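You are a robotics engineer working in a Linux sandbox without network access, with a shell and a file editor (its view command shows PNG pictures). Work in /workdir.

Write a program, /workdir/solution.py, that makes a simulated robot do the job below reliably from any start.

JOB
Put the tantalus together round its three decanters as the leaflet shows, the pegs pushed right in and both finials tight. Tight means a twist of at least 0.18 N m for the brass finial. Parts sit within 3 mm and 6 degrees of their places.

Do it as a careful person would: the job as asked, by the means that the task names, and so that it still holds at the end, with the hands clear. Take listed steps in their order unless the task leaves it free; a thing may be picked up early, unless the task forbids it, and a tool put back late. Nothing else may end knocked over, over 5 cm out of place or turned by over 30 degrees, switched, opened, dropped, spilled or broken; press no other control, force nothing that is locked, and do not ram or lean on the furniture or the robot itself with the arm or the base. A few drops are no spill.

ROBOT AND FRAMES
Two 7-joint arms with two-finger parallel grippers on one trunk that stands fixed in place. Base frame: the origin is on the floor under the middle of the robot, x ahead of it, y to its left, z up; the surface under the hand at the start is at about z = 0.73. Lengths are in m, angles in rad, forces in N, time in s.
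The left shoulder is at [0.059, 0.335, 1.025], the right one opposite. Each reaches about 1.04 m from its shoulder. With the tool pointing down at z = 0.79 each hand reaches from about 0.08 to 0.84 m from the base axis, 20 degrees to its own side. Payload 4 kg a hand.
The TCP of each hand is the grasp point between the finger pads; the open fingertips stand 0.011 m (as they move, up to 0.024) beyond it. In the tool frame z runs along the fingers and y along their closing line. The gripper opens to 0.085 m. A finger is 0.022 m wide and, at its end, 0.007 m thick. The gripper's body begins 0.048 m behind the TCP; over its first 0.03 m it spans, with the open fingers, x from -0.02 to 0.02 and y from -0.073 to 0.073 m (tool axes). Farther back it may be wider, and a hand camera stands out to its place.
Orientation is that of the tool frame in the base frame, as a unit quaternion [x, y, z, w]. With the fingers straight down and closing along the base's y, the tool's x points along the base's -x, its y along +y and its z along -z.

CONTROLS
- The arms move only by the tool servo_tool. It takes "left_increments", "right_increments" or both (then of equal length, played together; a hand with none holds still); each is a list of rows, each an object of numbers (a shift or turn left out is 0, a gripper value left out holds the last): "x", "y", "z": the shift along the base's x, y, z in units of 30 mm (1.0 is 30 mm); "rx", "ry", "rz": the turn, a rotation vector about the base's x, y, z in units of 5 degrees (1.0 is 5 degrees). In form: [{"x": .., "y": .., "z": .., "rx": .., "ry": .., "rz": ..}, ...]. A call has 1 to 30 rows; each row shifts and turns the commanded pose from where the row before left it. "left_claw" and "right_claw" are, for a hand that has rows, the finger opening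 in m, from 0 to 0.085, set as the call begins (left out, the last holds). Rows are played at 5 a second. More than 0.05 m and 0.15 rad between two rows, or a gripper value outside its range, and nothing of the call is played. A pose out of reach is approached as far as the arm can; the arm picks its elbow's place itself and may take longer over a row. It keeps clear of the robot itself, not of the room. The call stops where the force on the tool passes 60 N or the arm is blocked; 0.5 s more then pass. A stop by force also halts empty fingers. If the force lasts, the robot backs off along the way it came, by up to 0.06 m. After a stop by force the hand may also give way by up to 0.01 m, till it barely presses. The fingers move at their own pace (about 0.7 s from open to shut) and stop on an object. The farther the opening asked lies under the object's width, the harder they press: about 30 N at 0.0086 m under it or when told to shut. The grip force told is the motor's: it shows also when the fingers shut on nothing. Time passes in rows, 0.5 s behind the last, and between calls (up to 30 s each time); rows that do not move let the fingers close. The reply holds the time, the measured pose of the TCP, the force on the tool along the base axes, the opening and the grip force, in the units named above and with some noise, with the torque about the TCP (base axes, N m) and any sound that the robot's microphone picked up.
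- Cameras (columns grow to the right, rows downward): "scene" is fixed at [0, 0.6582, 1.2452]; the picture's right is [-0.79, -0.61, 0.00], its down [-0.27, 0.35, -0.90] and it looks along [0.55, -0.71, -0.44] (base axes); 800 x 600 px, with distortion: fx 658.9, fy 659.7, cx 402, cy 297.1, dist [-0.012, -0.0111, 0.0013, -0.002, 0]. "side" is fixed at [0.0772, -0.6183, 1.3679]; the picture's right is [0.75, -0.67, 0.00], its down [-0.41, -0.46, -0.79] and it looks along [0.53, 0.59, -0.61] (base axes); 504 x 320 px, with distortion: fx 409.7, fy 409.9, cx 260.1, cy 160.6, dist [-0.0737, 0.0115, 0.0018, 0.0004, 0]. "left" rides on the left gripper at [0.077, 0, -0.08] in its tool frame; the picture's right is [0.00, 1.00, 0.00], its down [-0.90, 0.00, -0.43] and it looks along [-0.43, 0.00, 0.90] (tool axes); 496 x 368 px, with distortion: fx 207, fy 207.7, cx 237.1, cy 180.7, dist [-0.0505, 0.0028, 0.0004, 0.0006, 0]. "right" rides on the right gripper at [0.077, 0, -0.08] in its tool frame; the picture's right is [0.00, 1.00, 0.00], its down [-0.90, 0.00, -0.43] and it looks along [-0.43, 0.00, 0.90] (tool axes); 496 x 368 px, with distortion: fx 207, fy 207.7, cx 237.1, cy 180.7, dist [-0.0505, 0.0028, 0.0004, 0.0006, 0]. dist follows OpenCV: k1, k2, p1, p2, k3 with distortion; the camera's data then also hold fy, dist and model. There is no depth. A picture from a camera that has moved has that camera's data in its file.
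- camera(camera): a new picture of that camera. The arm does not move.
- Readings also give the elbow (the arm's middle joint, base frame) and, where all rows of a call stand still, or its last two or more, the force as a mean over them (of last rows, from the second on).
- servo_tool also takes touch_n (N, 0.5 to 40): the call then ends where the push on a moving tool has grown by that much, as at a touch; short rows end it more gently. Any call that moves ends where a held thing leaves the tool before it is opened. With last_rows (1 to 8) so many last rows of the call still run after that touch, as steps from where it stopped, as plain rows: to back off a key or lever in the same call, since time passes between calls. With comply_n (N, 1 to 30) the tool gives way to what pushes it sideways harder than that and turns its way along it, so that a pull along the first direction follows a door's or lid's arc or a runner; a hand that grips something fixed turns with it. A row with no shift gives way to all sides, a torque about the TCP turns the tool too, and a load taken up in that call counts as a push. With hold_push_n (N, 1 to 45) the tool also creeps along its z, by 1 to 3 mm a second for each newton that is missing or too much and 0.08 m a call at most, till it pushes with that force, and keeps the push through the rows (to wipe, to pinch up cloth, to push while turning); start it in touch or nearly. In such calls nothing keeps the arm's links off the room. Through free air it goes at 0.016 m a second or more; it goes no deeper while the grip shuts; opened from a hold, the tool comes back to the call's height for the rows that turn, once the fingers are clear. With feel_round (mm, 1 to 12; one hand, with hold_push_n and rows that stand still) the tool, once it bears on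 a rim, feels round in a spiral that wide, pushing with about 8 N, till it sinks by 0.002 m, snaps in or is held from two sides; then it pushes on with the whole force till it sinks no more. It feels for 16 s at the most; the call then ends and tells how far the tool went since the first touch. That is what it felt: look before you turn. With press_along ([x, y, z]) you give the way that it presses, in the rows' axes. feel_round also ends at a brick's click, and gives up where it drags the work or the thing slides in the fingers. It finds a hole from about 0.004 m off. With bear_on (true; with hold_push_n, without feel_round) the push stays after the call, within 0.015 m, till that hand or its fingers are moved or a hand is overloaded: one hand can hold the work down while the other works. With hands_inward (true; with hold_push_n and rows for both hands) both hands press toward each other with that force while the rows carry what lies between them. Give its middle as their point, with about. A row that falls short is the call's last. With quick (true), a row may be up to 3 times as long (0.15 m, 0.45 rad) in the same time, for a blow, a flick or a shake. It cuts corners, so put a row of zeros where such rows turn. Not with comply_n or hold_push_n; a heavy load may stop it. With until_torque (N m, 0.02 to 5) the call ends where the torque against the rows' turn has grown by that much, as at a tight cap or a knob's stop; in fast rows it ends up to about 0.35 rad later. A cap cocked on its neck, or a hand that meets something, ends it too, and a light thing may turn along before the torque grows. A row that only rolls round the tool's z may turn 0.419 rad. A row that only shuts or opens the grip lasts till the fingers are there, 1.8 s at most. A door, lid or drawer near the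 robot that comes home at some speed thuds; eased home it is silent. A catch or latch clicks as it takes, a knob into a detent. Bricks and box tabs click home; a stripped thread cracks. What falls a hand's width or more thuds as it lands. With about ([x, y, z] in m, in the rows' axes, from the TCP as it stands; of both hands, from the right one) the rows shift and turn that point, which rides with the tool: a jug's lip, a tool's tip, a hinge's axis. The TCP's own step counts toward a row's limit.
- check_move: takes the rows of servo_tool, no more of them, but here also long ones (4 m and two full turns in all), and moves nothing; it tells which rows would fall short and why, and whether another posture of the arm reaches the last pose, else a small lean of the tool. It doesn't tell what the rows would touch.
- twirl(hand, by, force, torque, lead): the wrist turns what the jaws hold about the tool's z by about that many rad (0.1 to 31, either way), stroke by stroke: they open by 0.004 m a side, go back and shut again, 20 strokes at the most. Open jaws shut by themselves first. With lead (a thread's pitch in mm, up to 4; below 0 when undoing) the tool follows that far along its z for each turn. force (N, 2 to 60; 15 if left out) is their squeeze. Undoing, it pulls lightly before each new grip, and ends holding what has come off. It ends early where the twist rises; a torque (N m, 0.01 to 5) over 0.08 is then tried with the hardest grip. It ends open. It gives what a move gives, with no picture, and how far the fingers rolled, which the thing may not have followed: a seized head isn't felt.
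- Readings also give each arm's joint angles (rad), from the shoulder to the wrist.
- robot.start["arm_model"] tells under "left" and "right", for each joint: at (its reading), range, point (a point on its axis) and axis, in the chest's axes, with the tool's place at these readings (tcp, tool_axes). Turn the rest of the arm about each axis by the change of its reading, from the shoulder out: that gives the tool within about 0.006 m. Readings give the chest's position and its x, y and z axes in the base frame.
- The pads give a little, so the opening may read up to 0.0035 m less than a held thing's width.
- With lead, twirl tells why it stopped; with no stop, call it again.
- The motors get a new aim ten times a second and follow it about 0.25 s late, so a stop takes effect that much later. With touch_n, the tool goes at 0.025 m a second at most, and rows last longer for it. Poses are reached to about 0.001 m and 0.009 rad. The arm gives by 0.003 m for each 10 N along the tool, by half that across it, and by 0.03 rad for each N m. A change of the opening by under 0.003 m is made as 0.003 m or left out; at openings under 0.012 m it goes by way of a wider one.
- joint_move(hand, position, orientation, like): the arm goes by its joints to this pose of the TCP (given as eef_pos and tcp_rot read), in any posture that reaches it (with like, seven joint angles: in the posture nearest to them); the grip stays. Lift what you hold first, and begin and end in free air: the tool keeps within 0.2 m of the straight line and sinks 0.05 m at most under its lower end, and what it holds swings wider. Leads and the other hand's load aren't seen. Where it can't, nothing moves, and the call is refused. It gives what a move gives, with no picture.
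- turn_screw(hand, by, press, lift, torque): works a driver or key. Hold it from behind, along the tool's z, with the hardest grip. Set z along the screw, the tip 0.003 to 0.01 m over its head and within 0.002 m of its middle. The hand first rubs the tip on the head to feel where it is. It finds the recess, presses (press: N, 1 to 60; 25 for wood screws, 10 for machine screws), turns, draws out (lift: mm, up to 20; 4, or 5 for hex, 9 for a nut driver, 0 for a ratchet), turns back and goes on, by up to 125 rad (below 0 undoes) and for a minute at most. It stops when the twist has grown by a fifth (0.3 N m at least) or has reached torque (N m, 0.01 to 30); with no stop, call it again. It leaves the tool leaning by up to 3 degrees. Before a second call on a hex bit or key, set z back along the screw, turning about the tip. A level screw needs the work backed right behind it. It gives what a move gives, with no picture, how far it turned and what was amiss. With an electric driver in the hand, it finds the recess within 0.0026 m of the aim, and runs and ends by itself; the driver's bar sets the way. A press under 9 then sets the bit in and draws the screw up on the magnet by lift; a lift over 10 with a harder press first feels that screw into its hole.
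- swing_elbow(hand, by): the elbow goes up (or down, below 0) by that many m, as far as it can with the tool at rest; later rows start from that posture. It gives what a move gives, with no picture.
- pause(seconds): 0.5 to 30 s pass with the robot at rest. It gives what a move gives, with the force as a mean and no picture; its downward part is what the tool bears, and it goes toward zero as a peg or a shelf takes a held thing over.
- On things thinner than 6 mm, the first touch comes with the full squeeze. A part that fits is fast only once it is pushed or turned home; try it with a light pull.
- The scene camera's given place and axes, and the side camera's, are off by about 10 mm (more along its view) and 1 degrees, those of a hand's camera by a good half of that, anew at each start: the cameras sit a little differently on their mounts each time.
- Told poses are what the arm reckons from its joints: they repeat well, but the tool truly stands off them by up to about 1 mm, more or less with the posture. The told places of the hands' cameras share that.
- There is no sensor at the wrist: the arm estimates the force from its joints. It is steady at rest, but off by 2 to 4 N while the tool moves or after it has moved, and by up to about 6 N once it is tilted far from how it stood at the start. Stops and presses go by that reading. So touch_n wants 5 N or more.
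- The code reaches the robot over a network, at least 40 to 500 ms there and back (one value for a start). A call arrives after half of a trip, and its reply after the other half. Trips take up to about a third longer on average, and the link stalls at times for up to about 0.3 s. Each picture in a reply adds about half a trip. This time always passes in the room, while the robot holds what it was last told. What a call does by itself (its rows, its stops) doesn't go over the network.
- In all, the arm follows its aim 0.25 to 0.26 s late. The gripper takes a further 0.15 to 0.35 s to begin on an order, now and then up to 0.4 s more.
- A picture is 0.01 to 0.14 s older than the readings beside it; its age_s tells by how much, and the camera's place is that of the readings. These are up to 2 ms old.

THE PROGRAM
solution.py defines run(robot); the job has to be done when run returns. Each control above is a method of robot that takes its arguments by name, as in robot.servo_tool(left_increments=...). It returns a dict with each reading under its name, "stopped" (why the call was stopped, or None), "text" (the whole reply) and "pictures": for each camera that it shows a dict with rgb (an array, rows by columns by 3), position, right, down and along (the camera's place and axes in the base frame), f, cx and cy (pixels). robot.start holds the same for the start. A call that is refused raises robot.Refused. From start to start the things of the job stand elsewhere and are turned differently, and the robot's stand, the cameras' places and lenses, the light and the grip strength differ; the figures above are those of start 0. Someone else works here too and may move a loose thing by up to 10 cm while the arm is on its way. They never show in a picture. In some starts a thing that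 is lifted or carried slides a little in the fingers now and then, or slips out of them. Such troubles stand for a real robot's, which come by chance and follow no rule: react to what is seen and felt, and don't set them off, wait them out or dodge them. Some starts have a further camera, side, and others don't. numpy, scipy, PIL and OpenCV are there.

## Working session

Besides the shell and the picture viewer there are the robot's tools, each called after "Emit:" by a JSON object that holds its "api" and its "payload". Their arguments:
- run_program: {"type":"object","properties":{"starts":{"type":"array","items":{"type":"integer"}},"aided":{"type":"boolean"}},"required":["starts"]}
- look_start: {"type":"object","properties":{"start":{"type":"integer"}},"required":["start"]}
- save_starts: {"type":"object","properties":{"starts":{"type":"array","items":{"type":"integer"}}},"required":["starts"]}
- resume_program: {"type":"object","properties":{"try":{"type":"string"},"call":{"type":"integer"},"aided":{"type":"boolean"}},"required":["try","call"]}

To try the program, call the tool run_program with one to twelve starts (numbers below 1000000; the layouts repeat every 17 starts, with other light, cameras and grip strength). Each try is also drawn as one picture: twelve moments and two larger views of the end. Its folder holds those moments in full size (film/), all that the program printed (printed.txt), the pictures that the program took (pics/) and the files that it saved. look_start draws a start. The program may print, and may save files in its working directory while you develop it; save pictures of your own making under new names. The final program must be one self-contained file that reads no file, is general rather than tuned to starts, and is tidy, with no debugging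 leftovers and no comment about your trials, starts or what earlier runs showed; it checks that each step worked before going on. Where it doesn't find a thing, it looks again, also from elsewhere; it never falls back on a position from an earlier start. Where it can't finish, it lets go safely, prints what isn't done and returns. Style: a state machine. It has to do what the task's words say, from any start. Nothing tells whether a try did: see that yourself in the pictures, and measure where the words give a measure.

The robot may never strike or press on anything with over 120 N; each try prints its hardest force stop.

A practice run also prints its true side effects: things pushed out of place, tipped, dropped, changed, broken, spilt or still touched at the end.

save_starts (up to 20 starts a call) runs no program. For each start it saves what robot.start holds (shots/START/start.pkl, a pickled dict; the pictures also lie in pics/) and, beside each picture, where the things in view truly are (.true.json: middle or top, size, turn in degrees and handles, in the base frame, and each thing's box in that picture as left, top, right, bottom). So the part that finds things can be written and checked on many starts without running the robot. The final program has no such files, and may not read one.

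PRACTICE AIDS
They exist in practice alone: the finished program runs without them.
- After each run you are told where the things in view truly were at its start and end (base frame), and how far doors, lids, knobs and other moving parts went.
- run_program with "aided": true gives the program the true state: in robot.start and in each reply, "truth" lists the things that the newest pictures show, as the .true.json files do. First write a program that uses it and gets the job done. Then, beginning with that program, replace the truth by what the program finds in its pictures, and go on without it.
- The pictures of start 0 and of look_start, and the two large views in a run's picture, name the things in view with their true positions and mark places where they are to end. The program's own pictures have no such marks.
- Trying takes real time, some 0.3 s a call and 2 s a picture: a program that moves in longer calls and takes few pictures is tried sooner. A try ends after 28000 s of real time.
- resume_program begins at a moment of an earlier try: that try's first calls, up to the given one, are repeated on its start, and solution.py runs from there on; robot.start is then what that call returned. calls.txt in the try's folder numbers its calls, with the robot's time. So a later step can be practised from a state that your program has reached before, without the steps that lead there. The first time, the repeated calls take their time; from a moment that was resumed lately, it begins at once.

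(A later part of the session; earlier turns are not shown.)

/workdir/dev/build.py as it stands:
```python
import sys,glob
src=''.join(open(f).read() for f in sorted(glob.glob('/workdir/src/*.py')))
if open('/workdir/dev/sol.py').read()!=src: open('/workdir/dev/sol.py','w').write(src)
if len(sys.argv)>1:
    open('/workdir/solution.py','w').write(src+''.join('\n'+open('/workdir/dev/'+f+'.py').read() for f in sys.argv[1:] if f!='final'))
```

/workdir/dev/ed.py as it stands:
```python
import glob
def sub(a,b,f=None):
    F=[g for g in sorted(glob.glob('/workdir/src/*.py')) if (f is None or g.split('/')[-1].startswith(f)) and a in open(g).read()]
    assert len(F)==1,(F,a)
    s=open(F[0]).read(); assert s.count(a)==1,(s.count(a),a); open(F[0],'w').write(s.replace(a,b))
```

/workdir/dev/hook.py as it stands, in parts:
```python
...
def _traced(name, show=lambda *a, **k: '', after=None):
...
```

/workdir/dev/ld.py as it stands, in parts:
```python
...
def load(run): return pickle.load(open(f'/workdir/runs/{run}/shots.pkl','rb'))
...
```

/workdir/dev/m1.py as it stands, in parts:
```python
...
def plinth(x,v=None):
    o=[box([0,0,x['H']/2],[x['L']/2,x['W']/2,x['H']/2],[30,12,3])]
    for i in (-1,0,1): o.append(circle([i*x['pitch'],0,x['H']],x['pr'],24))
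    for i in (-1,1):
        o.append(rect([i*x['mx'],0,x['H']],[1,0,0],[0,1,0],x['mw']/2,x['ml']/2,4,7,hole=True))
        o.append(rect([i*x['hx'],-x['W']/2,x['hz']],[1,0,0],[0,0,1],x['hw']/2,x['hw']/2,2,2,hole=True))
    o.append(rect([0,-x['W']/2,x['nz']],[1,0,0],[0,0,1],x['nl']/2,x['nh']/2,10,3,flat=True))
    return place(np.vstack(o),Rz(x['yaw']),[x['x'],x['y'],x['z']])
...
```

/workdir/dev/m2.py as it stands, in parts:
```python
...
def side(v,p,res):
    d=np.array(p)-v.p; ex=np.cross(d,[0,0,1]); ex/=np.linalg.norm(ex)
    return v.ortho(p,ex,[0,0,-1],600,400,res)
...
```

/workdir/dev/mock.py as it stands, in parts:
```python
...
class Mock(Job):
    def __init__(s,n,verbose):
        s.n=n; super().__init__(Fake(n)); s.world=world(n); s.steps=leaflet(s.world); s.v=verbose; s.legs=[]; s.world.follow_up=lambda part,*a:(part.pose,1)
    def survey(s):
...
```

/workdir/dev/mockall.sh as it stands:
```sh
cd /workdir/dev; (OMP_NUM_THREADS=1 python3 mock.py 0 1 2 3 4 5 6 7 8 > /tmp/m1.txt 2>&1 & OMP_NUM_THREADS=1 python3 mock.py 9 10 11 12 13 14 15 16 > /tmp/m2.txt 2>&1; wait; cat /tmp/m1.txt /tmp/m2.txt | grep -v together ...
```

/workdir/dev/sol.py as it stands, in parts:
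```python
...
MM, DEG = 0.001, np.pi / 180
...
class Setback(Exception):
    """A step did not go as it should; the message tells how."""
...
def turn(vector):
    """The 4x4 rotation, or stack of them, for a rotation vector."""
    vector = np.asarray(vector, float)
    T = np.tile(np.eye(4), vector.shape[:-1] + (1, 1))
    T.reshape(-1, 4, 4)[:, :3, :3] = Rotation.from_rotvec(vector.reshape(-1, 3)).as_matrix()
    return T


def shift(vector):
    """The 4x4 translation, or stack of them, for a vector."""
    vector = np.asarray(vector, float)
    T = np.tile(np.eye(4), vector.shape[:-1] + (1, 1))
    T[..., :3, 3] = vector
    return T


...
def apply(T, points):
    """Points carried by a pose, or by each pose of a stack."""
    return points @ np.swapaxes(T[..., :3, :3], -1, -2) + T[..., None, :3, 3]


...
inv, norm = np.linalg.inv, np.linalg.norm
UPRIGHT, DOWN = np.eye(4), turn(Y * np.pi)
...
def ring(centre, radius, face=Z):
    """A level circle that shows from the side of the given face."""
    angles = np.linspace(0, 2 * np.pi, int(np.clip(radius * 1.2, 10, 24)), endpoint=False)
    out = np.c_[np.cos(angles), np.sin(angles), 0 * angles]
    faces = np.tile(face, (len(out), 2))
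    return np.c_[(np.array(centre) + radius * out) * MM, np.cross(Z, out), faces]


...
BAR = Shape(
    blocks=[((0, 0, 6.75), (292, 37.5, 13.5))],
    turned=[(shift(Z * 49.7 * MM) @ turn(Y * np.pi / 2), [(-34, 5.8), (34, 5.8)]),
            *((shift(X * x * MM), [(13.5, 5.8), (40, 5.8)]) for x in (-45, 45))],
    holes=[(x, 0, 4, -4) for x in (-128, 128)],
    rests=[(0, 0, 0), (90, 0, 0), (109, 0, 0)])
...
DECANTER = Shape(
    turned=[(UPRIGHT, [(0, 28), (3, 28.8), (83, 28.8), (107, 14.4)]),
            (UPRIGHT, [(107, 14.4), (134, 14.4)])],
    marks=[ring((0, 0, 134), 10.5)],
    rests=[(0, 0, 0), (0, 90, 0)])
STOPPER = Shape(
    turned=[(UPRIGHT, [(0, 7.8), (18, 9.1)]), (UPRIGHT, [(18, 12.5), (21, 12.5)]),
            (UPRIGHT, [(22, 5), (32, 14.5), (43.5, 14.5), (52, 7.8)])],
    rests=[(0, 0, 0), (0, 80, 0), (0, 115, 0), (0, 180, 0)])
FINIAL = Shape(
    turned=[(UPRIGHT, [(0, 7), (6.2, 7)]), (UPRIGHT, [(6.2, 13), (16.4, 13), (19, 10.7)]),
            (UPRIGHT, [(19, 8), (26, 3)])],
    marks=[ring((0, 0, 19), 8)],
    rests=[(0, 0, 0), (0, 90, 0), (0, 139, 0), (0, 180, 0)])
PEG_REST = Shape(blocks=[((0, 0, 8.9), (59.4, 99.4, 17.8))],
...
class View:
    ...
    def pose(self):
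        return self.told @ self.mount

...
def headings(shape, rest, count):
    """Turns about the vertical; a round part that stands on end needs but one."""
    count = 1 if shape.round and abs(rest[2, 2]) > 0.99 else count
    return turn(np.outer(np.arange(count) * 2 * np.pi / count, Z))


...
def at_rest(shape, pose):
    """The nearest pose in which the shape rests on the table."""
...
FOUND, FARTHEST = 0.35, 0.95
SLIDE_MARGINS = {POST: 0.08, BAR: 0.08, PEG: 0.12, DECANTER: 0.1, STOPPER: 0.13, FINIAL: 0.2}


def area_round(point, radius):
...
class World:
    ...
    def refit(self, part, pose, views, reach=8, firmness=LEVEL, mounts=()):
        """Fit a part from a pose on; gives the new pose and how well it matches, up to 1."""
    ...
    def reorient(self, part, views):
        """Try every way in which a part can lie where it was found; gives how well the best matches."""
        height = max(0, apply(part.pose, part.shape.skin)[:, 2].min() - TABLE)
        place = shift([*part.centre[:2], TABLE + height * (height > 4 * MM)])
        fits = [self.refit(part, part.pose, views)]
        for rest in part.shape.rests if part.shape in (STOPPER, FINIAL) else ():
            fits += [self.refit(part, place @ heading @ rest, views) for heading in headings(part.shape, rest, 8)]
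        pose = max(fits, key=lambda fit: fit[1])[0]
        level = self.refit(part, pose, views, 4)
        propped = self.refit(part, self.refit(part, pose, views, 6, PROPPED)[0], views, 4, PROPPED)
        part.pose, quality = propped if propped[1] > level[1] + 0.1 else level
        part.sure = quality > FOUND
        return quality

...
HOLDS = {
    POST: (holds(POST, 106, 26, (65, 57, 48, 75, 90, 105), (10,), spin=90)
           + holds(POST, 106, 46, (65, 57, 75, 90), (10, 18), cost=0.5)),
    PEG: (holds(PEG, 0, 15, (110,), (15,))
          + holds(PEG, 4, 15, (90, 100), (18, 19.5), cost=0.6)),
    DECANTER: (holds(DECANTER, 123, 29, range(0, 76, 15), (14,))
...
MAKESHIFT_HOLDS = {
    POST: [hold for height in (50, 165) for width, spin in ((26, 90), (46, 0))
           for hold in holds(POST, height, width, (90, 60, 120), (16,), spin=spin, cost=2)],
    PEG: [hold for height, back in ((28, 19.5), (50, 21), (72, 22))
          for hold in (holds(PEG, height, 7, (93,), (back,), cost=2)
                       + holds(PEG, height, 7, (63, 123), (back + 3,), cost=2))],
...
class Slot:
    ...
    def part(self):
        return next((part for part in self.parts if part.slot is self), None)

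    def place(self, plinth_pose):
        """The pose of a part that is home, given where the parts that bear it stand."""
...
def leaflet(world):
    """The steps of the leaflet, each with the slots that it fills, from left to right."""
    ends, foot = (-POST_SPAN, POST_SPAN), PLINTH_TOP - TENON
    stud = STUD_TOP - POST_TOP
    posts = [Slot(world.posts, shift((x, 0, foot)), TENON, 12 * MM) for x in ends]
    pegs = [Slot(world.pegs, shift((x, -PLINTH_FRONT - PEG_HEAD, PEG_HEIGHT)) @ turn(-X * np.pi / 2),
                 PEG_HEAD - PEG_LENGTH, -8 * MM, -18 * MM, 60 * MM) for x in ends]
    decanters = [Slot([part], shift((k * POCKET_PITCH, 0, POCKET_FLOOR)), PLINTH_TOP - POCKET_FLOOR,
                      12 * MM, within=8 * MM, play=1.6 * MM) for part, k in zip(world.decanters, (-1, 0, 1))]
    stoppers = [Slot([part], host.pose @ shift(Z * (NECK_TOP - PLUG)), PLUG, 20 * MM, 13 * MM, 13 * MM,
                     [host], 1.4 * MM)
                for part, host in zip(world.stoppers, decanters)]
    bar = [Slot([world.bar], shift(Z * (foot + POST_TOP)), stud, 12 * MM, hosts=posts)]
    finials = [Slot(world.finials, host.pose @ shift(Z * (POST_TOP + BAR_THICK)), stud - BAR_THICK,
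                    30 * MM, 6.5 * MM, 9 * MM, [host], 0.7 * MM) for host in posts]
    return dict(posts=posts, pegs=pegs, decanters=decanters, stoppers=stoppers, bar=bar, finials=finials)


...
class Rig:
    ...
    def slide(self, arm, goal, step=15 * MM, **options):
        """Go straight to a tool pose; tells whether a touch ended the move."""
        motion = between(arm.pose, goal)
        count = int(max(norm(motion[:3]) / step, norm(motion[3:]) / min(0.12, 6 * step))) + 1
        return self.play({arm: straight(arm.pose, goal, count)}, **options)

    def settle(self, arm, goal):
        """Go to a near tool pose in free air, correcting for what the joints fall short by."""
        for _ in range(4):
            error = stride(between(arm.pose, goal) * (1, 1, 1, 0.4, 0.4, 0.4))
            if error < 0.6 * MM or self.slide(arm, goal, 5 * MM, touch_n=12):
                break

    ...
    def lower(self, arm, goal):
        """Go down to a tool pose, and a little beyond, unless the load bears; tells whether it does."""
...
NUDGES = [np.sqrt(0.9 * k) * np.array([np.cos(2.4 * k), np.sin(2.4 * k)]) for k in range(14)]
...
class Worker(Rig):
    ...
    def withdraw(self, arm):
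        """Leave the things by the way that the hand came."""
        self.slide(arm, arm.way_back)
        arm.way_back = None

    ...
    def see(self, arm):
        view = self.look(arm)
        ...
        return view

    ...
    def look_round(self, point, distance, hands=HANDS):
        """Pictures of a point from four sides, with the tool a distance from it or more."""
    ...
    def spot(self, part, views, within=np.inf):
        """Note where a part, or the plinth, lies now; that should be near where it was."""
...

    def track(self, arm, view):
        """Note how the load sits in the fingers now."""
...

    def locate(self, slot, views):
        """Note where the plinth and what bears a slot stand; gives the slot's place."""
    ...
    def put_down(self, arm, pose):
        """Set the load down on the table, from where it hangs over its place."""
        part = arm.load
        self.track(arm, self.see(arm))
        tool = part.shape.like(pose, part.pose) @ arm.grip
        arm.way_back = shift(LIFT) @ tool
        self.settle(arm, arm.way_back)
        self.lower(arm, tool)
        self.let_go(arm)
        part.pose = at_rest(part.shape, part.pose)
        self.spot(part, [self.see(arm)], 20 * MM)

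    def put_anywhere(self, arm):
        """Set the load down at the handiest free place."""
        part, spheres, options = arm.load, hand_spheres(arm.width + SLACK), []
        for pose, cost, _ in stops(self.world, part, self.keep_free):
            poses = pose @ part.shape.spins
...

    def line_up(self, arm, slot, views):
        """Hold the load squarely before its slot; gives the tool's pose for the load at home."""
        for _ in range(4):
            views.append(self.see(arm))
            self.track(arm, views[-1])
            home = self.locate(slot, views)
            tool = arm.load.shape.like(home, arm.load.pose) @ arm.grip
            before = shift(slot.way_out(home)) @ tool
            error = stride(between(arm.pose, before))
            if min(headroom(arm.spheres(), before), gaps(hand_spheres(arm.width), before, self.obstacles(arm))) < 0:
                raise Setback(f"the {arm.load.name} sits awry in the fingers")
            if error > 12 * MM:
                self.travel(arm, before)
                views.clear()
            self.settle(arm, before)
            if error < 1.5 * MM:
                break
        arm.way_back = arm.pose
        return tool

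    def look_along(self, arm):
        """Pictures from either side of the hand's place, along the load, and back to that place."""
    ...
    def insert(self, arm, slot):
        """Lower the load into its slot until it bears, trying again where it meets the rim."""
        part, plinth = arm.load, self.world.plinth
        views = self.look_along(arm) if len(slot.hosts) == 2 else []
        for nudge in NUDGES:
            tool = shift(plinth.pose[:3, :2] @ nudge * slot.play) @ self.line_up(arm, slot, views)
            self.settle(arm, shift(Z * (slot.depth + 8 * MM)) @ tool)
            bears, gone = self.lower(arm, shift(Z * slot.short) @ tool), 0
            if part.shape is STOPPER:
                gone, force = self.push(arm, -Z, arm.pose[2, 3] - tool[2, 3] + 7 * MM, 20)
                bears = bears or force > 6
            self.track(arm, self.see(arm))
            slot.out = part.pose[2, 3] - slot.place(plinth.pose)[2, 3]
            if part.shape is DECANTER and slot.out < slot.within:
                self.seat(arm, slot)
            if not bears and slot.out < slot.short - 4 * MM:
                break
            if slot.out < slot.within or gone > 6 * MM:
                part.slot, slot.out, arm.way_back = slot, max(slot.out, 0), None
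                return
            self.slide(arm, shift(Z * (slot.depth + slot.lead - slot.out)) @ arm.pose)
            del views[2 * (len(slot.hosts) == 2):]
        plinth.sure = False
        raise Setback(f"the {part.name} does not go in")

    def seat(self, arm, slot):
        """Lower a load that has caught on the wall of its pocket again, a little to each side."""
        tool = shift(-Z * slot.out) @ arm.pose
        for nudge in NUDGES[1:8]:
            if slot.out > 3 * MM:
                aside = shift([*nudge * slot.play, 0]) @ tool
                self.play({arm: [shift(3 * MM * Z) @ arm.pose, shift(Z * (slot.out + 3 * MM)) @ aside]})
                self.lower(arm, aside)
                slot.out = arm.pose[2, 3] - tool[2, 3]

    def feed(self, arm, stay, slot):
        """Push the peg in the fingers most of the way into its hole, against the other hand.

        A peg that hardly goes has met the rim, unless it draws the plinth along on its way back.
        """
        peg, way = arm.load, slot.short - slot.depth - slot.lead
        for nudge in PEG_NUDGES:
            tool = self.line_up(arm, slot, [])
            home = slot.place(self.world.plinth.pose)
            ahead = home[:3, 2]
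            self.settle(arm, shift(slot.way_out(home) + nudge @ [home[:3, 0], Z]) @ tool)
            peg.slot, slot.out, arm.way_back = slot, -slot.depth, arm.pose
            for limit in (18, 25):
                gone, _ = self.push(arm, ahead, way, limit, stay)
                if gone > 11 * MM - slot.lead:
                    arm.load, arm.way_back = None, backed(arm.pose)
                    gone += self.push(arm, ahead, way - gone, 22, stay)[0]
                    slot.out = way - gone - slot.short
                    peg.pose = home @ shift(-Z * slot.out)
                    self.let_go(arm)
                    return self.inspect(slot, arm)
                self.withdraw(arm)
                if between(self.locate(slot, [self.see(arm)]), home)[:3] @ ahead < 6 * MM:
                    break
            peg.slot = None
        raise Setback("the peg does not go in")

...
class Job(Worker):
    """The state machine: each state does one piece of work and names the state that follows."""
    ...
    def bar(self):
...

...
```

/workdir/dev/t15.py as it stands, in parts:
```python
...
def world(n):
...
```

```bash
cd /workdir/dev && cat > e1.py <<'E'
from ed import sub
sub('''    turned=[(UPRIGHT, [(0, 7), (6.2, 7)]), (UPRIGHT, [(6.2, 13), (16.4, 13), (19, 10.7)]),
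            (UPRIGHT, [(19, 8), (26, 3)])],
    marks=[ring((0, 0, 19), 8)],
''','''    turned=[(UPRIGHT, [(0, 9), (6.4, 9)]), (UPRIGHT, [(6.4, 13), (16.8, 13), (20.5, 8.9)]),
            (UPRIGHT, [(20.5, 7.8), (26, 2.9)])],
    marks=[ring((0, 0, 20.5), 7.8), ring((0, 0, 0), 9, -Z), ring((0, 0, 0), 3.3, -Z)],
''')
sub('''        fits = [self.refit(part, part.pose, views)]
        for rest in part.shape.rests if part.shape in (STOPPER, FINIAL) else ():
            fits += [self.refit(part, place @ heading @ rest, views) for heading in headings(part.shape, rest, 8)]
''','''        fits = [self.refit(part, part.pose, views)]
        for rest in part.shape.rests if part.shape in WAYS_TO_LIE else ():
            fits += [self.refit(part, place @ heading @ rest, views)
                     for heading in headings(part.shape, rest, WAYS_TO_LIE[part.shape])]
''')
sub('''STOPPER: 0.13, FINIAL: 0.2}
''','''STOPPER: 0.13, FINIAL: 0.2}
WAYS_TO_LIE = {STOPPER: 8, FINIAL: 16}
''')
sub('''        """Set the load down on the table, from where it hangs over its place."""
''','''        """Set the load down on the table, from where it hangs over its place.

        A small part that was not taken upright may topple, so it gets a look from all sides.
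        """
''')
sub('''        part.pose = at_rest(part.shape, part.pose)
        self.spot(part, [self.see(arm)], 20 * MM)
''','''        part.pose = at_rest(part.shape, part.pose)
        if part.shape not in WAYS_TO_LIE or (arm.taken_at @ inv(arm.grip))[2, 2] > 0.99:
            self.spot(part, [self.see(arm)], 20 * MM)
        elif self.world.reorient(part, self.look_round(part.centre, 0.08) or [self.see(arm)]) < 0.5:
            part.sure = False
            raise Setback(f"the {part.name} has not stayed where it was put")
''')
sub('''    def line_up(self, arm, slot, views):
        """Hold the load squarely before its slot; gives the tool's pose for the load at home."""
        for _ in range(4):
            views.append(self.see(arm))
            self.track(arm, views[-1])
            home = self.locate(slot, views)
''','''    def line_up(self, arm, slot):
        """Hold the load squarely before its slot; gives the tool's pose for the load at home."""
        views, of_the_ends = [], self.look_along(arm) if len(slot.hosts) == 2 else []
        for _ in range(4):
            views.append(self.see(arm))
            self.track(arm, views[-1])
            home = self.locate(slot, of_the_ends + views)
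''')
sub('''        views = self.look_along(arm) if len(slot.hosts) == 2 else []
        for nudge in NUDGES:
            tool = shift(plinth.pose[:3, :2] @ nudge * slot.play) @ self.line_up(arm, slot, views)
            self.settle(arm, shift(Z * (slot.depth + 8 * MM)) @ tool)
''','''        clear = shift(Z * (slot.depth + 8 * MM))
        for nudge in NUDGES:
            if part.shape is FINIAL:
                self.sound(arm, slot)
            tool = shift(plinth.pose[:3, :2] @ nudge * slot.play) @ self.line_up(arm, slot)
            self.settle(arm, clear @ tool)
''')
sub('''            self.track(arm, self.see(arm))
            slot.out = part.pose[2, 3] - slot.place(plinth.pose)[2, 3]
            if part.shape is DECANTER and slot.out < slot.within:
''','''            if part.shape is not FINIAL:
                self.track(arm, self.see(arm))
            slot.out = part.pose[2, 3] - slot.place(plinth.pose)[2, 3]
            if part.shape in (DECANTER, BAR) and slot.out < slot.depth - 6 * MM:
''')
sub('''            self.slide(arm, shift(Z * (slot.depth + slot.lead - slot.out)) @ arm.pose)
            del views[2 * (len(slot.hosts) == 2):]
        plinth.sure = False
        raise Setback(f"the {part.name} does not go in")
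''','''            self.slide(arm, clear @ arm.pose)
        plinth.sure = False
        raise Setback(f"the {part.name} does not go in")

    def sound(self, arm, slot):
        """Touch a stud's top with the rim of the finial in the fingers, to feel how low that hangs.

        A picture only tells along which line of sight it does.
        """
        tool = shift(Z * slot.depth) @ self.line_up(arm, slot) @ shift(6 * MM * Y)
        bears = self.lower(arm, tool)
        sag = arm.pose[2, 3] - tool[2, 3]
        self.withdraw(arm)
        if sag > 9 * MM:
            self.world.bar.slot.done = False
            raise Setback("something lies on top of the stud")
        if bears and abs(sag) > MM:
            sight = arm.load.centre - (arm.pose @ arm.camera_in_tool)[:3, 3]
            arm.grip = inv(shift(-sag * sight / sight[2]) @ arm.load.pose) @ arm.pose
''')
sub('''"""Lower a load that has caught on the wall of its pocket again, a little to each side."""''','''"""Lower a load that has caught on its way in again, a little to each side."""''')
sub('''self.line_up(arm, slot, [])''','''self.line_up(arm, slot)''')
sub('''stud, 12 * MM, hosts=posts)]''','''stud, 12 * MM, within=8 * MM, hosts=posts)]''')
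E
python3 e1.py && cd .. && python3 dev/build.py && cd dev && python3 - <<'E'
from sol import *
print([(len(HOLDS[s]),len(MAKESHIFT_HOLDS[s])) for s in (FINIAL,)], [ (r[2,3].round(4), apply(r,FINIAL.middle).round(4)) for r in FINIAL.rests])
import importlib.util
sp=importlib.util.spec_from_file_location('old','/workdir/backup/solution_030_final.py'); o=importlib.util.module_from_spec(sp); sp.loader.exec_module(o)
print(len(o.HOLDS[o.FINIAL]),len(o.MAKESHIFT_HOLDS[o.FINIAL]), [ (r[2,3].round(4), apply(r,o.FINIAL.middle).round(4)) for r in o.FINIAL.rests])
import pickle
R=pickle.load(open('/tmp/fin.pkl','rb'))
print({(r['t']['tilt'],round(r['t']['centre'][2],4)) for r in R if r['t']['tilt']>30 and r['t']['centre'][2]<0.76})
E
```

```text
[(57, 153)] [(np.float64(0.0), array([[0.   , 0.   , 0.013]])), (np.float64(0.013), array([[0.   , 0.   , 0.013]])), (np.float64(0.0215), array([[0.    , 0.    , 0.0117]])), (np.float64(0.026), array([[0.   , 0.   , 0.013]]))]
57 153 [(np.float64(0.0), array([[0.   , 0.   , 0.013]])), (np.float64(0.013), array([[0.   , 0.   , 0.013]])), (np.float64(0.0216), array([[0.    , 0.    , 0.0118]])), (np.float64(0.026), array([[0.   , 0.   , 0.013]]))]
set()
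```

```bash
cd /workdir && cat dev/build.py && (bash dev/mockall.sh | grep -v "{}$"; echo done)
```

```text
import sys,glob
src=''.join(open(f).read() for f in sorted(glob.glob('/workdir/src/*.py')))
if open('/workdir/dev/sol.py').read()!=src: open('/workdir/dev/sol.py','w').write(src)
if len(sys.argv)>1:
    open('/workdir/solution.py','w').write(src+''.join('\n'+open('/workdir/dev/'+f+'.py').read() for f in sys.argv[1:] if f!='final'))
Traceback (most recent call last):
  File "/workdir/dev/sol.py", line 479, in __init__
    eye = view.pose[:3, 3]
          ^^^^^^^^^
AttributeError: 'NoneType' object has no attribute 'pose'

done
```

```bash
cd /workdir && sed -i 's/s.world.follow_up=lambda part,\*a:(part.pose,1)/s.world.follow_up=lambda part,*a:(part.pose,1); s.world.reorient=lambda *a:1/' dev/mock.py && cat > dev/inject.py <<'E'
_traced('sound', after=lambda s, r, arm, slot: f'grip {inv(arm.grip)[:3, 3] / MM}'); _traced('seat', after=lambda s, r, arm, slot: f'out {slot.out / MM:.1f}')
_N = int(os.getcwd().split('start')[-1]); _COUNT = Counter()
_take, _set_claw, _line_up = Job.take, Job.set_claw, Job.line_up
def _inj_take(self, arm, part, leg):
    self._taking = part if part.shape is FINIAL and leg.stop is None else None
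    try: return _take(self, arm, part, leg)
    finally: self._taking = None
def _inj_claw(self, arm, opening):
    part = getattr(self, '_taking', None)
    if part and opening == 0:
        _COUNT['f'] += 1
        by = arm.pose[:3, 0] * (3, -2.5, 0, 0, 0, 0, 0, 0)[(_COUNT['f'] - 1) % 8] * MM
        self.robot.log('INJECT finial', by / MM)
        self.settle(arm, shift(by) @ arm.pose); part.pose = shift(by) @ part.pose
    return _set_claw(self, arm, opening)
def _inj_line_up(self, arm, slot):
    tool = _line_up(self, arm, slot)
    if arm.load.shape is BAR and not _COUNT['b']:
        _COUNT['b'] += 1
        c = shift(slot.hosts[_N % 2].part.pose[:3, 3]); miss = {103: 2.2, 107: 5, 109: -3, 115: -2.2}.get(_N, 3)
        self.robot.log('INJECT bar', miss)
        tool = c @ turn(Z * miss / 256) @ inv(c) @ tool
    return tool
Job.take, Job.set_claw, Job.line_up = _inj_take, _inj_claw, _inj_line_up
E
(bash dev/mockall.sh | grep -v "{}$"; echo done); python3 dev/build.py hook inject
```

```text
done
```

Emit:
{"api": "run_program", "payload": {"starts": [103,107,109,115], "aided": true}}

```text
start 103: the program ran to its end; ended at 2442 s after 1315 calls; force stops 0; side effects: none; picture: runs/035_start103/film.png
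truly, at the start (base frame, m): tantalus plinth middle [0.691, -0.058, 0.747], turned -99.0 degrees; green decanter middle [0.796, 0.203, 0.797], turned 63.0 degrees; green stopper middle [0.463, -0.196, 0.756], turned -20.0 degrees; red decanter middle [0.578, 0.232, 0.797], turned 134.0 degrees; red stopper middle [0.566, 0.009, 0.756], turned -45.0 degrees; blue decanter middle [0.697, 0.248, 0.797], turned 11.0 degrees; blue stopper middle [0.484, 0.259, 0.756], turned -13.0 degrees; locking bar middle [0.81, -0.019, 0.759], turned 90.0 degrees; end post middle [0.678, -0.249, 0.753], turned 90.0 degrees; brass peg middle [0.535, -0.032, 0.746], turned 90.0 degrees; end post middle [0.617, -0.358, 0.753], turned 113.0 degrees; brass peg middle [0.535, -0.088, 0.746], turned 90.0 degrees; brass finial middle [0.579, -0.148, 0.743], turned -124.0 degrees; brass finial middle [0.483, -0.31, 0.743], turned -9.0 degrees
truly, at the end (base frame, m): tantalus plinth middle [0.641, -0.08, 0.747], turned -87.0 degrees; green decanter middle [0.637, -0.007, 0.817], turned 97.0 degrees; green stopper middle [0.637, -0.007, 0.893], turned -18.0 degrees; red decanter middle [0.641, -0.08, 0.817], turned 108.0 degrees; red stopper middle [0.641, -0.08, 0.893], turned -40.0 degrees; blue decanter middle [0.646, -0.151, 0.817], turned 12.0 degrees; blue stopper middle [0.646, -0.151, 0.893], turned -16.0 degrees; locking bar middle [0.642, -0.08, 0.952], turned 93.0 degrees; end post middle [0.633, 0.048, 0.843], turned 92.0 degrees; brass peg middle [0.614, 0.047, 0.749], turned 93.0 degrees; end post middle [0.649, -0.208, 0.843], turned 92.0 degrees; brass peg middle [0.629, -0.209, 0.749], turned 92.0 degrees; brass finial middle [0.648, -0.208, 0.95], turned -7.0 degrees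; brass finial middle [0.633, 0.048, 0.95], turned 121.0 degrees
The tantalus is together.
time 2442 calls 1315 cpu 114 mem 215

start 107: the program ran to its end; ended at 3202 s after 1467 calls; force stops 0; side effects: none; picture: runs/035_start107/film.png
truly, at the start (base frame, m): tantalus plinth middle [0.664, -0.071, 0.747], turned -90.0 degrees; green decanter middle [0.715, 0.146, 0.797], turned 8.0 degrees; green stopper middle [0.542, 0.039, 0.756], turned -131.0 degrees; red decanter middle [0.599, 0.237, 0.797], turned 122.0 degrees; red stopper middle [0.589, 0.137, 0.756], turned 46.0 degrees; blue decanter middle [0.775, 0.23, 0.797], turned 95.0 degrees; blue stopper middle [0.476, 0.032, 0.756], turned 112.0 degrees; locking bar middle [0.78, -0.089, 0.759], turned -87.0 degrees; end post middle [0.715, -0.282, 0.753], turned 96.0 degrees; brass peg middle [0.535, -0.032, 0.746], turned 90.0 degrees; end post middle [0.675, -0.376, 0.753], turned 95.0 degrees; brass peg middle [0.535, -0.088, 0.746], turned 90.0 degrees; brass finial middle [0.481, -0.182, 0.743], turned 59.0 degrees; brass finial middle [0.533, -0.351, 0.743], turned -12.0 degrees
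truly, at the end (base frame, m): tantalus plinth middle [0.636, -0.079, 0.747], turned -87.0 degrees; green decanter middle [0.633, -0.006, 0.817], turned 86.0 degrees; green stopper middle [0.633, -0.006, 0.893], turned -145.0 degrees; red decanter middle [0.637, -0.078, 0.817], turned 109.0 degrees; red stopper middle [0.637, -0.078, 0.893], turned 54.0 degrees; blue decanter middle [0.639, -0.152, 0.817], turned 38.0 degrees; blue stopper middle [0.639, -0.152, 0.893], turned 114.0 degrees; locking bar middle [0.636, -0.079, 0.952], turned -87.0 degrees; end post middle [0.63, 0.049, 0.842], turned 92.0 degrees; brass peg middle [0.61, 0.048, 0.749], turned 92.0 degrees; end post middle [0.642, -0.206, 0.842], turned 92.0 degrees; brass peg middle [0.622, -0.207, 0.749], turned 92.0 degrees; brass finial middle [0.63, 0.049, 0.95], turned 44.0 degrees; brass finial middle [0.642, -0.206, 0.95], turned -41.0 degrees
pegs: the peg slipped out of the fingers
bar: the fingers did not get the bar
The tantalus is together.
time 3201 calls 1467 cpu 140 mem 210

start 109: the program ran to its end; ended at 3317 s after 1807 calls; force stops 0; side effects: none; picture: runs/035_start109/film.png
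truly, at the start (base frame, m): tantalus plinth middle [0.555, -0.056, 0.747], turned -94.0 degrees; green decanter middle [0.751, 0.206, 0.797], turned 124.0 degrees; green stopper middle [0.368, 0.274, 0.756], turned 73.0 degrees; red decanter middle [0.505, 0.198, 0.797], turned 118.0 degrees; red stopper middle [0.363, 0.183, 0.756], turned 148.0 degrees; blue decanter middle [0.626, 0.182, 0.797], turned 88.0 degrees; blue stopper middle [0.439, 0.28, 0.756], turned -56.0 degrees; locking bar middle [0.701, -0.029, 0.759], turned -101.0 degrees; end post middle [0.592, -0.263, 0.753], turned 88.0 degrees; brass peg middle [0.435, -0.032, 0.746], turned 90.0 degrees; end post middle [0.566, -0.371, 0.753], turned 65.0 degrees; brass peg middle [0.435, -0.088, 0.746], turned 90.0 degrees; brass finial middle [0.418, -0.154, 0.743], turned 12.0 degrees; brass finial middle [0.431, -0.325, 0.743], turned 161.0 degrees; tantalus leaflet middle [0.897, -0.063, 0.863], turned -89.0 degrees
truly, at the end (base frame, m): tantalus plinth middle [0.534, -0.086, 0.747], turned -90.0 degrees; green decanter middle [0.533, -0.013, 0.817], turned 122.0 degrees; green stopper middle [0.533, -0.013, 0.893], turned 73.0 degrees; red decanter middle [0.535, -0.086, 0.817], turned 124.0 degrees; red stopper middle [0.535, -0.086, 0.893], turned 150.0 degrees; blue decanter middle [0.534, -0.158, 0.817], turned 88.0 degrees; blue stopper middle [0.534, -0.158, 0.893], turned -56.0 degrees; locking bar middle [0.535, -0.086, 0.952], turned 90.0 degrees; end post middle [0.533, 0.042, 0.843], turned 90.0 degrees; brass peg middle [0.513, 0.042, 0.749], turned 90.0 degrees; end post middle [0.534, -0.213, 0.843], turned 90.0 degrees; brass peg middle [0.515, -0.214, 0.749], turned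 90.0 degrees; brass finial middle [0.533, 0.042, 0.95], turned 11.0 degrees; brass finial middle [0.534, -0.213, 0.95], turned 159.0 degrees; top end middle [0.553, 0.715, 0.752], turned -90.0 degrees
bar: the bar is not where it was
finials: the finial does not go in
The tantalus is together.
time 3317 calls 1807 cpu 168 mem 222

start 115: the program ran to its end; ended at 3145 s after 1680 calls; force stops 0; side effects: none; picture: runs/035_start115/film.png
truly, at the start (base frame, m): tantalus plinth middle [0.623, 0.055, 0.747], turned -88.0 degrees; green decanter middle [0.753, 0.239, 0.797], turned -171.0 degrees; green stopper middle [0.529, -0.062, 0.756], turned 129.0 degrees; red decanter middle [0.548, 0.285, 0.797], turned 86.0 degrees; red stopper middle [0.552, 0.371, 0.756], turned 119.0 degrees; blue decanter middle [0.652, 0.321, 0.797], turned -42.0 degrees; blue stopper middle [0.524, 0.141, 0.756], turned 97.0 degrees; locking bar middle [0.765, 0.042, 0.759], turned -91.0 degrees; end post middle [0.712, -0.154, 0.753], turned 78.0 degrees; brass peg middle [0.485, 0.068, 0.746], turned 90.0 degrees; end post middle [0.625, -0.268, 0.753], turned 86.0 degrees; brass peg middle [0.485, 0.012, 0.746], turned 90.0 degrees; brass finial middle [0.56, -0.19, 0.743], turned 83.0 degrees; brass finial middle [0.432, -0.139, 0.743], turned 135.0 degrees
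truly, at the end (base frame, m): tantalus plinth middle [0.603, 0.01, 0.747], turned -91.0 degrees; green decanter middle [0.604, 0.082, 0.817], turned -167.0 degrees; green stopper middle [0.604, 0.082, 0.893], turned 172.0 degrees; red decanter middle [0.603, 0.009, 0.817], turned 84.0 degrees; red stopper middle [0.603, 0.009, 0.893], turned 119.0 degrees; blue decanter middle [0.602, -0.063, 0.817], turned -42.0 degrees; blue stopper middle [0.601, -0.064, 0.893], turned -173.0 degrees; locking bar middle [0.603, 0.01, 0.952], turned -91.0 degrees; end post middle [0.605, 0.138, 0.842], turned 88.0 degrees; brass peg middle [0.585, 0.138, 0.749], turned 88.0 degrees; end post middle [0.6, -0.118, 0.842], turned 88.0 degrees; brass peg middle [0.58, -0.117, 0.749], turned 89.0 degrees; brass finial middle [0.605, 0.137, 0.95], turned 61.0 degrees; brass finial middle [0.6, -0.118, 0.95], turned 121.0 degrees
make_room: the bar slipped out of the fingers
stoppers: the blue stopper slipped out of the fingers
stoppers: the green stopper is not where it was
The tantalus is together.
time 3145 calls 1680 cpu 155 mem 236
```

```bash
cd /workdir; for s in 103 107 109 115; do echo "== $s"; awk '/INJECT bar/{b=1} / FINIALS/{b=0} b' runs/035_start$s/log.txt | grep -v " go \|host \|line_up\| lower " | cut -c1-140 | head -24; done
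```

```text
== 103
 941   1530    INJECT bar 2.2
 947   1539     -> [-0.2 -0.5 13.5  0.4  0.3  0. ] F [-1.  -1.3 -0.9]
 948   1539    fit bar held q 1.00 x1 d [ 0.1  0.2  0.2  0.3  0.3 -0.4] err [-0.6 -0.7 -0.6] tilt 1/5 yaw 93.9/95.0
 948   1539    seat 
 951   1544      -> [-0.1 -0.3 13.6 -0.1 -0.2 -0.1] F [-1.  -2.7 -1. ]
 954   1548      -> [ 0.1 -0.1 13.2  0.1 -0.1 -0.2] F [-0.9 -1.5 -0.2]
 957   1552      -> [ 0.3  0.4 13.4  0.1 -0.1  0.3] F [-1.7  0.4 -1. ]
 960   1556      -> [-0.1  0.  13.1 -0.  -0.1 -0.2] F [-2.2 -1.1 -1.8]
 963   1560      -> [ 0.   0.  13.2  0.  -0.3 -0.1] F [-1.6 -2.6  0.2]
 966   1564      -> [-0.2 -0.3 13.5 -0.1  0.4  0.1] F [-0.7 -2.3  1.4]
 969   1568      -> [ 0.2  0.2 12.9  0.  -0.1 -0.1] F [-2. -2. -3.]
 969   1568     -> out 12.9
 979   1578     fit bar held q 1.00 x1 d [-0.1 -0.1 -0.1  0.5  0.2  0.2] err [-0.  -0.7 -1.4] tilt 1/6 yaw 94.3/96.0
 986   1586     fit bar held q 1.00 x1 d [-0.   0.1  0.1 -0.1  0.1  0. ] err [-0.8 -0.3 -1.1] tilt 0/4 yaw 93.8/95.0
 995   1600     -> [ 0.7  0.  -0.8 -0.1  0.1 -0. ] F [-2.4 -1.8 -1.7]
 996   1600    fit bar held q 1.00 x1 d [-0.3 -0.   0.2  0.6 -0.2  0.3] err [-0.7  1.  -0.7] tilt 1/1 yaw 94.1/94.0
 996   1600    seat 
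 996   1600     -> out -0.7
 999   1605   measure 
 999   1605    fit bar q 0.66 x1 d [ 0.5  0.2  0.8  0.4 -0.1  0.4] err [-0.7 -1.8  0.8] tilt 0/0 yaw 93.7/94.0
 999   1605    -> out 0.8
 999   1605  BAR cpu 98
== 107
1051   2104    INJECT bar 5
1057   2115     -> [-0.4  0.4 14.4  0.2 -0.1 -0.1] F [-3.2 -0.5  0.6]
1058   2115    fit bar held q 1.00 x1 d [ 0.1  0.4  0.3  1.1 -0.1 -0.2] err [-0.2 -1.7  0.4] tilt 1/5 yaw 93.5/-86.0
1058   2115    seat 
1061   2122      -> [ 0.4 -0.3 14.6 -0.1 -0.1 -0. ] F [-1.4 -0.6  0.9]
1064   2127      -> [ 0.2  0.2 14.1  0.3  0.   0.1] F [-1.5 -0.4  0.5]
1067   2132      -> [-0.4  0.1 14.5  0.2 -0.3  0.1] F [-1.7 -0.2  1.3]
1070   2137      -> [ 0.6 -0.5 14.   0.1  0.1 -0.1] F [-1.9  0.1  0.9]
1073   2142      -> [-0.4  0.1 14.4 -0.1  0.1  0.1] F [-2.7  0.   1.6]
1076   2148      -> [ 0.   0.  14.7 -0.  -0.3 -0.2] F [-1.6  0.6 -0.6]
1079   2153      -> [-0.   0.9 14.4 -0.   0.3  0. ] F [-2.1 -0.8  0.4]
1079   2153     -> out 14.4
1089   2166     fit bar held q 1.00 x1 d [0. 0. 0. 0. 0. 0.] err [ 0.7 -2.2  0.5] tilt 1/5 yaw 93.4/-86.0
1096   2176     fit bar held q 1.00 x1 d [-0.2  0.4  0.5  0.6  0.3 -0.1] err [ 0.3 -1.2  0.3] tilt 1/4 yaw 92.2/-87.0
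1101   2184     fit bar held q 1.00 x1 d [0.  0.1 0.  0.3 0.3 0. ] err [-0.2 -0.9  1.1] tilt 1/4 yaw 93.2/-86.0
1104   2189     fit bar held q 1.00 x1 d [ 0.   0.  -0.2  0.1  0.2 -0.3] err [-0.2 -0.9  0.5] tilt 0/3 yaw 92.5/-87.0
1114   2207     -> [-0.3  0.6 25.8 -0.1 -0.1  0.2] F [-2.1  0.1  1.9]
1115   2207    fit bar held q 1.00 x1 d [-0.4 -0.2 -0.3 -0.  -0.1  0.6] err [ 0.2 -0.8  0.2] tilt 0/0 yaw 93.5/-86.0
1125   2220     fit bar held q 1.00 x1 d [-0.1 -0.   0.  -0.1  0.1  0. ] err [-0.3  0.2  0.7] tilt 0/0 yaw 93.5/-86.0
1132   2230     fit bar held q 1.00 x1 d [-0.   0.1  0.  -0.  -0.   0. ] err [0.2 0.2 0.3] tilt 0/0 yaw 93.0/-87.0
1137   2238     fit bar held q 1.00 x1 d [ 0.1 -0.  -0.  -0.1  0.3 -0.1] err [ 0.1 -0.7  0.7] tilt 1/0 yaw 92.4/-87.0
1142   2246     fit bar held q 1.00 x1 d [ 0.   0.1 -0.1  0.   0.1  0.1] err [-0.2 -0.1  0.3] tilt 1/0 yaw 92.8/-87.0
1151   2263     -> [-0.1 -0.1 14.1  0.6  0.2  0.3] F [-2.6  1.5  1.2]
1152   2263    fit bar held q 1.00 x1 d [ 0.2  0.4  0.2  0.2 -0.2 -0.1] err [-0.4 -1.8  1.1] tilt 1/5 yaw 92.7/-87.0
== 109
1152   1930    INJECT bar -3
1158   1941     -> [ 0.1 -0.5 13.9  0.5 -0.1  0.1] F [-1.  -1.1  1. ]
1159   1941    fit bar held q 1.00 x1 d [-0.2  0.2  0.2  0.5  1.1 -0.2] err [ 0.1 -0.1  0. ] tilt 1/5 yaw -90.5/90.0
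1159   1941    seat 
1163   1949      -> [ 0.1  0.9 -0.4  0.1 -0.2  0.1] F [-1.9 -1.1  1.4]
1163   1949     -> out -0.4
1166   1953   measure 
1166   1953    fit bar q 0.60 x1 d [ 0.7  1.2  0.9 -0.3  0.1 -0.4] err [0.2 0.4 0.9] tilt 0/0 yaw -90.1/90.0
1166   1953    -> out 0.9
1166   1953  BAR cpu 127
== 115
1095   1896    INJECT bar -2.2
1101   1905     -> [-0.2  0.3 29.3  0.3 -0.2  0. ] F [ 1.5 -0.1 -1.1]
1102   1905    fit bar held q 1.00 x1 d [-0.1 -0.4 -0.  -0.9  0.2  0. ] err [ 0.2 -1.3  4. ] tilt 1/0 yaw -91.8/-92.0
1112   1916     fit bar held q 1.00 x1 d [-0.1 -0.1 -0.   0.   0.2 -0. ] err [ 0.5 -1.4  3.6] tilt 1/0 yaw -91.8/-92.0
1119   1924     fit bar held q 1.00 x1 d [-0.   0.  -0.1  0.   0.  -0. ] err [ 0.4 -1.7  3.4] tilt 0/1 yaw -91.2/-91.0
1124   1930     fit bar held q 1.00 x1 d [-0.  0. -0. -0. -0. -0.] err [ 0.3 -1.8  3.7] tilt 0/1 yaw -90.9/-91.0
1134   1945     -> [-0.6 -0.2 28.8  0.1  0.1  0.2] F [ 0.8 -0.4 -0.6]
1135   1945    fit bar held q 1.00 x1 d [-0.1 -0.3 -0.  -0.9  0.2  0. ] err [ 0.9 -1.6  3.5] tilt 1/1 yaw -90.9/-91.0
1145   1956     fit bar held q 1.00 x1 d [-0.  -0.2  0.1  2.   0.1 -0. ] err [ 0.8 -0.9  4.3] tilt 1/2 yaw -91.0/-91.0
1152   1964     fit bar held q 1.00 x1 d [ 0.1  0.  -0.1  0.  -0.1  0. ] err [ 0.2 -1.3  4.6] tilt 1/2 yaw -90.9/-91.0
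1157   1970     fit bar held q 1.00 x1 d [ 0.1  0.  -0.1  0.  -0.1  0. ] err [ 0.9 -0.8  4.2] tilt 0/1 yaw -90.9/-91.0
1167   1986     -> [-0.6 -0.  16.9 -0.2 -0.2 -0.3] F [ 1.4  0.7 -1.6]
1168   1986    fit bar held q 1.00 x1 d [ 0.1 -0.5  0.3 -0.3 -0.4 -0. ] err [0.6 0.5 3. ] tilt 1/5 yaw -91.4/-92.0
1168   1986    seat 
1171   1991      -> [ 0.3 -0.1 16.8  0.3 -0.3  0.1] F [0.7 0.2 0.2]
1174   1996      -> [ 0.   0.2 17.   0.   0.1  0. ] F [ 1.8  0.3 -1.2]
1177   2000      -> [-0.6  0.4 16.6  0.   0.1  0. ] F [1.3 1.  0.2]
1180   2005      -> [ 0.8 -0.1 17.   0.2  0.1  0. ] F [ 2.6  0.6 -1.3]
1183   2009      -> [-0.4 -0.2 16.8 -0.  -0.4  0. ] F [ 1.   0.7 -0.5]
1186   2014      -> [ 0.1 -0.2 16.3  0.1 -0.1 -0.1] F [ 1.4  1.3 -0.6]
1189   2018      -> [ 0.4  0.2 16.7  0.   0.1  0.1] F [ 2.2  0.9 -0.2]
1189   2018     -> out 16.7
1199   2029     fit bar held q 1.00 x1 d [ 0.1 -0.4 -3.4 -1.1  0.   0.2] err [ 0.5 -1.   0.6] tilt 2/2 yaw -91.1/-92.0
1204   2034     fit bar held q 1.00 x1 d [ 0.  -0.  -0.2  0.  -0.1  0. ] err [ 1.2 -0.4  0.6] tilt 0/1 yaw -91.5/-92.0
```

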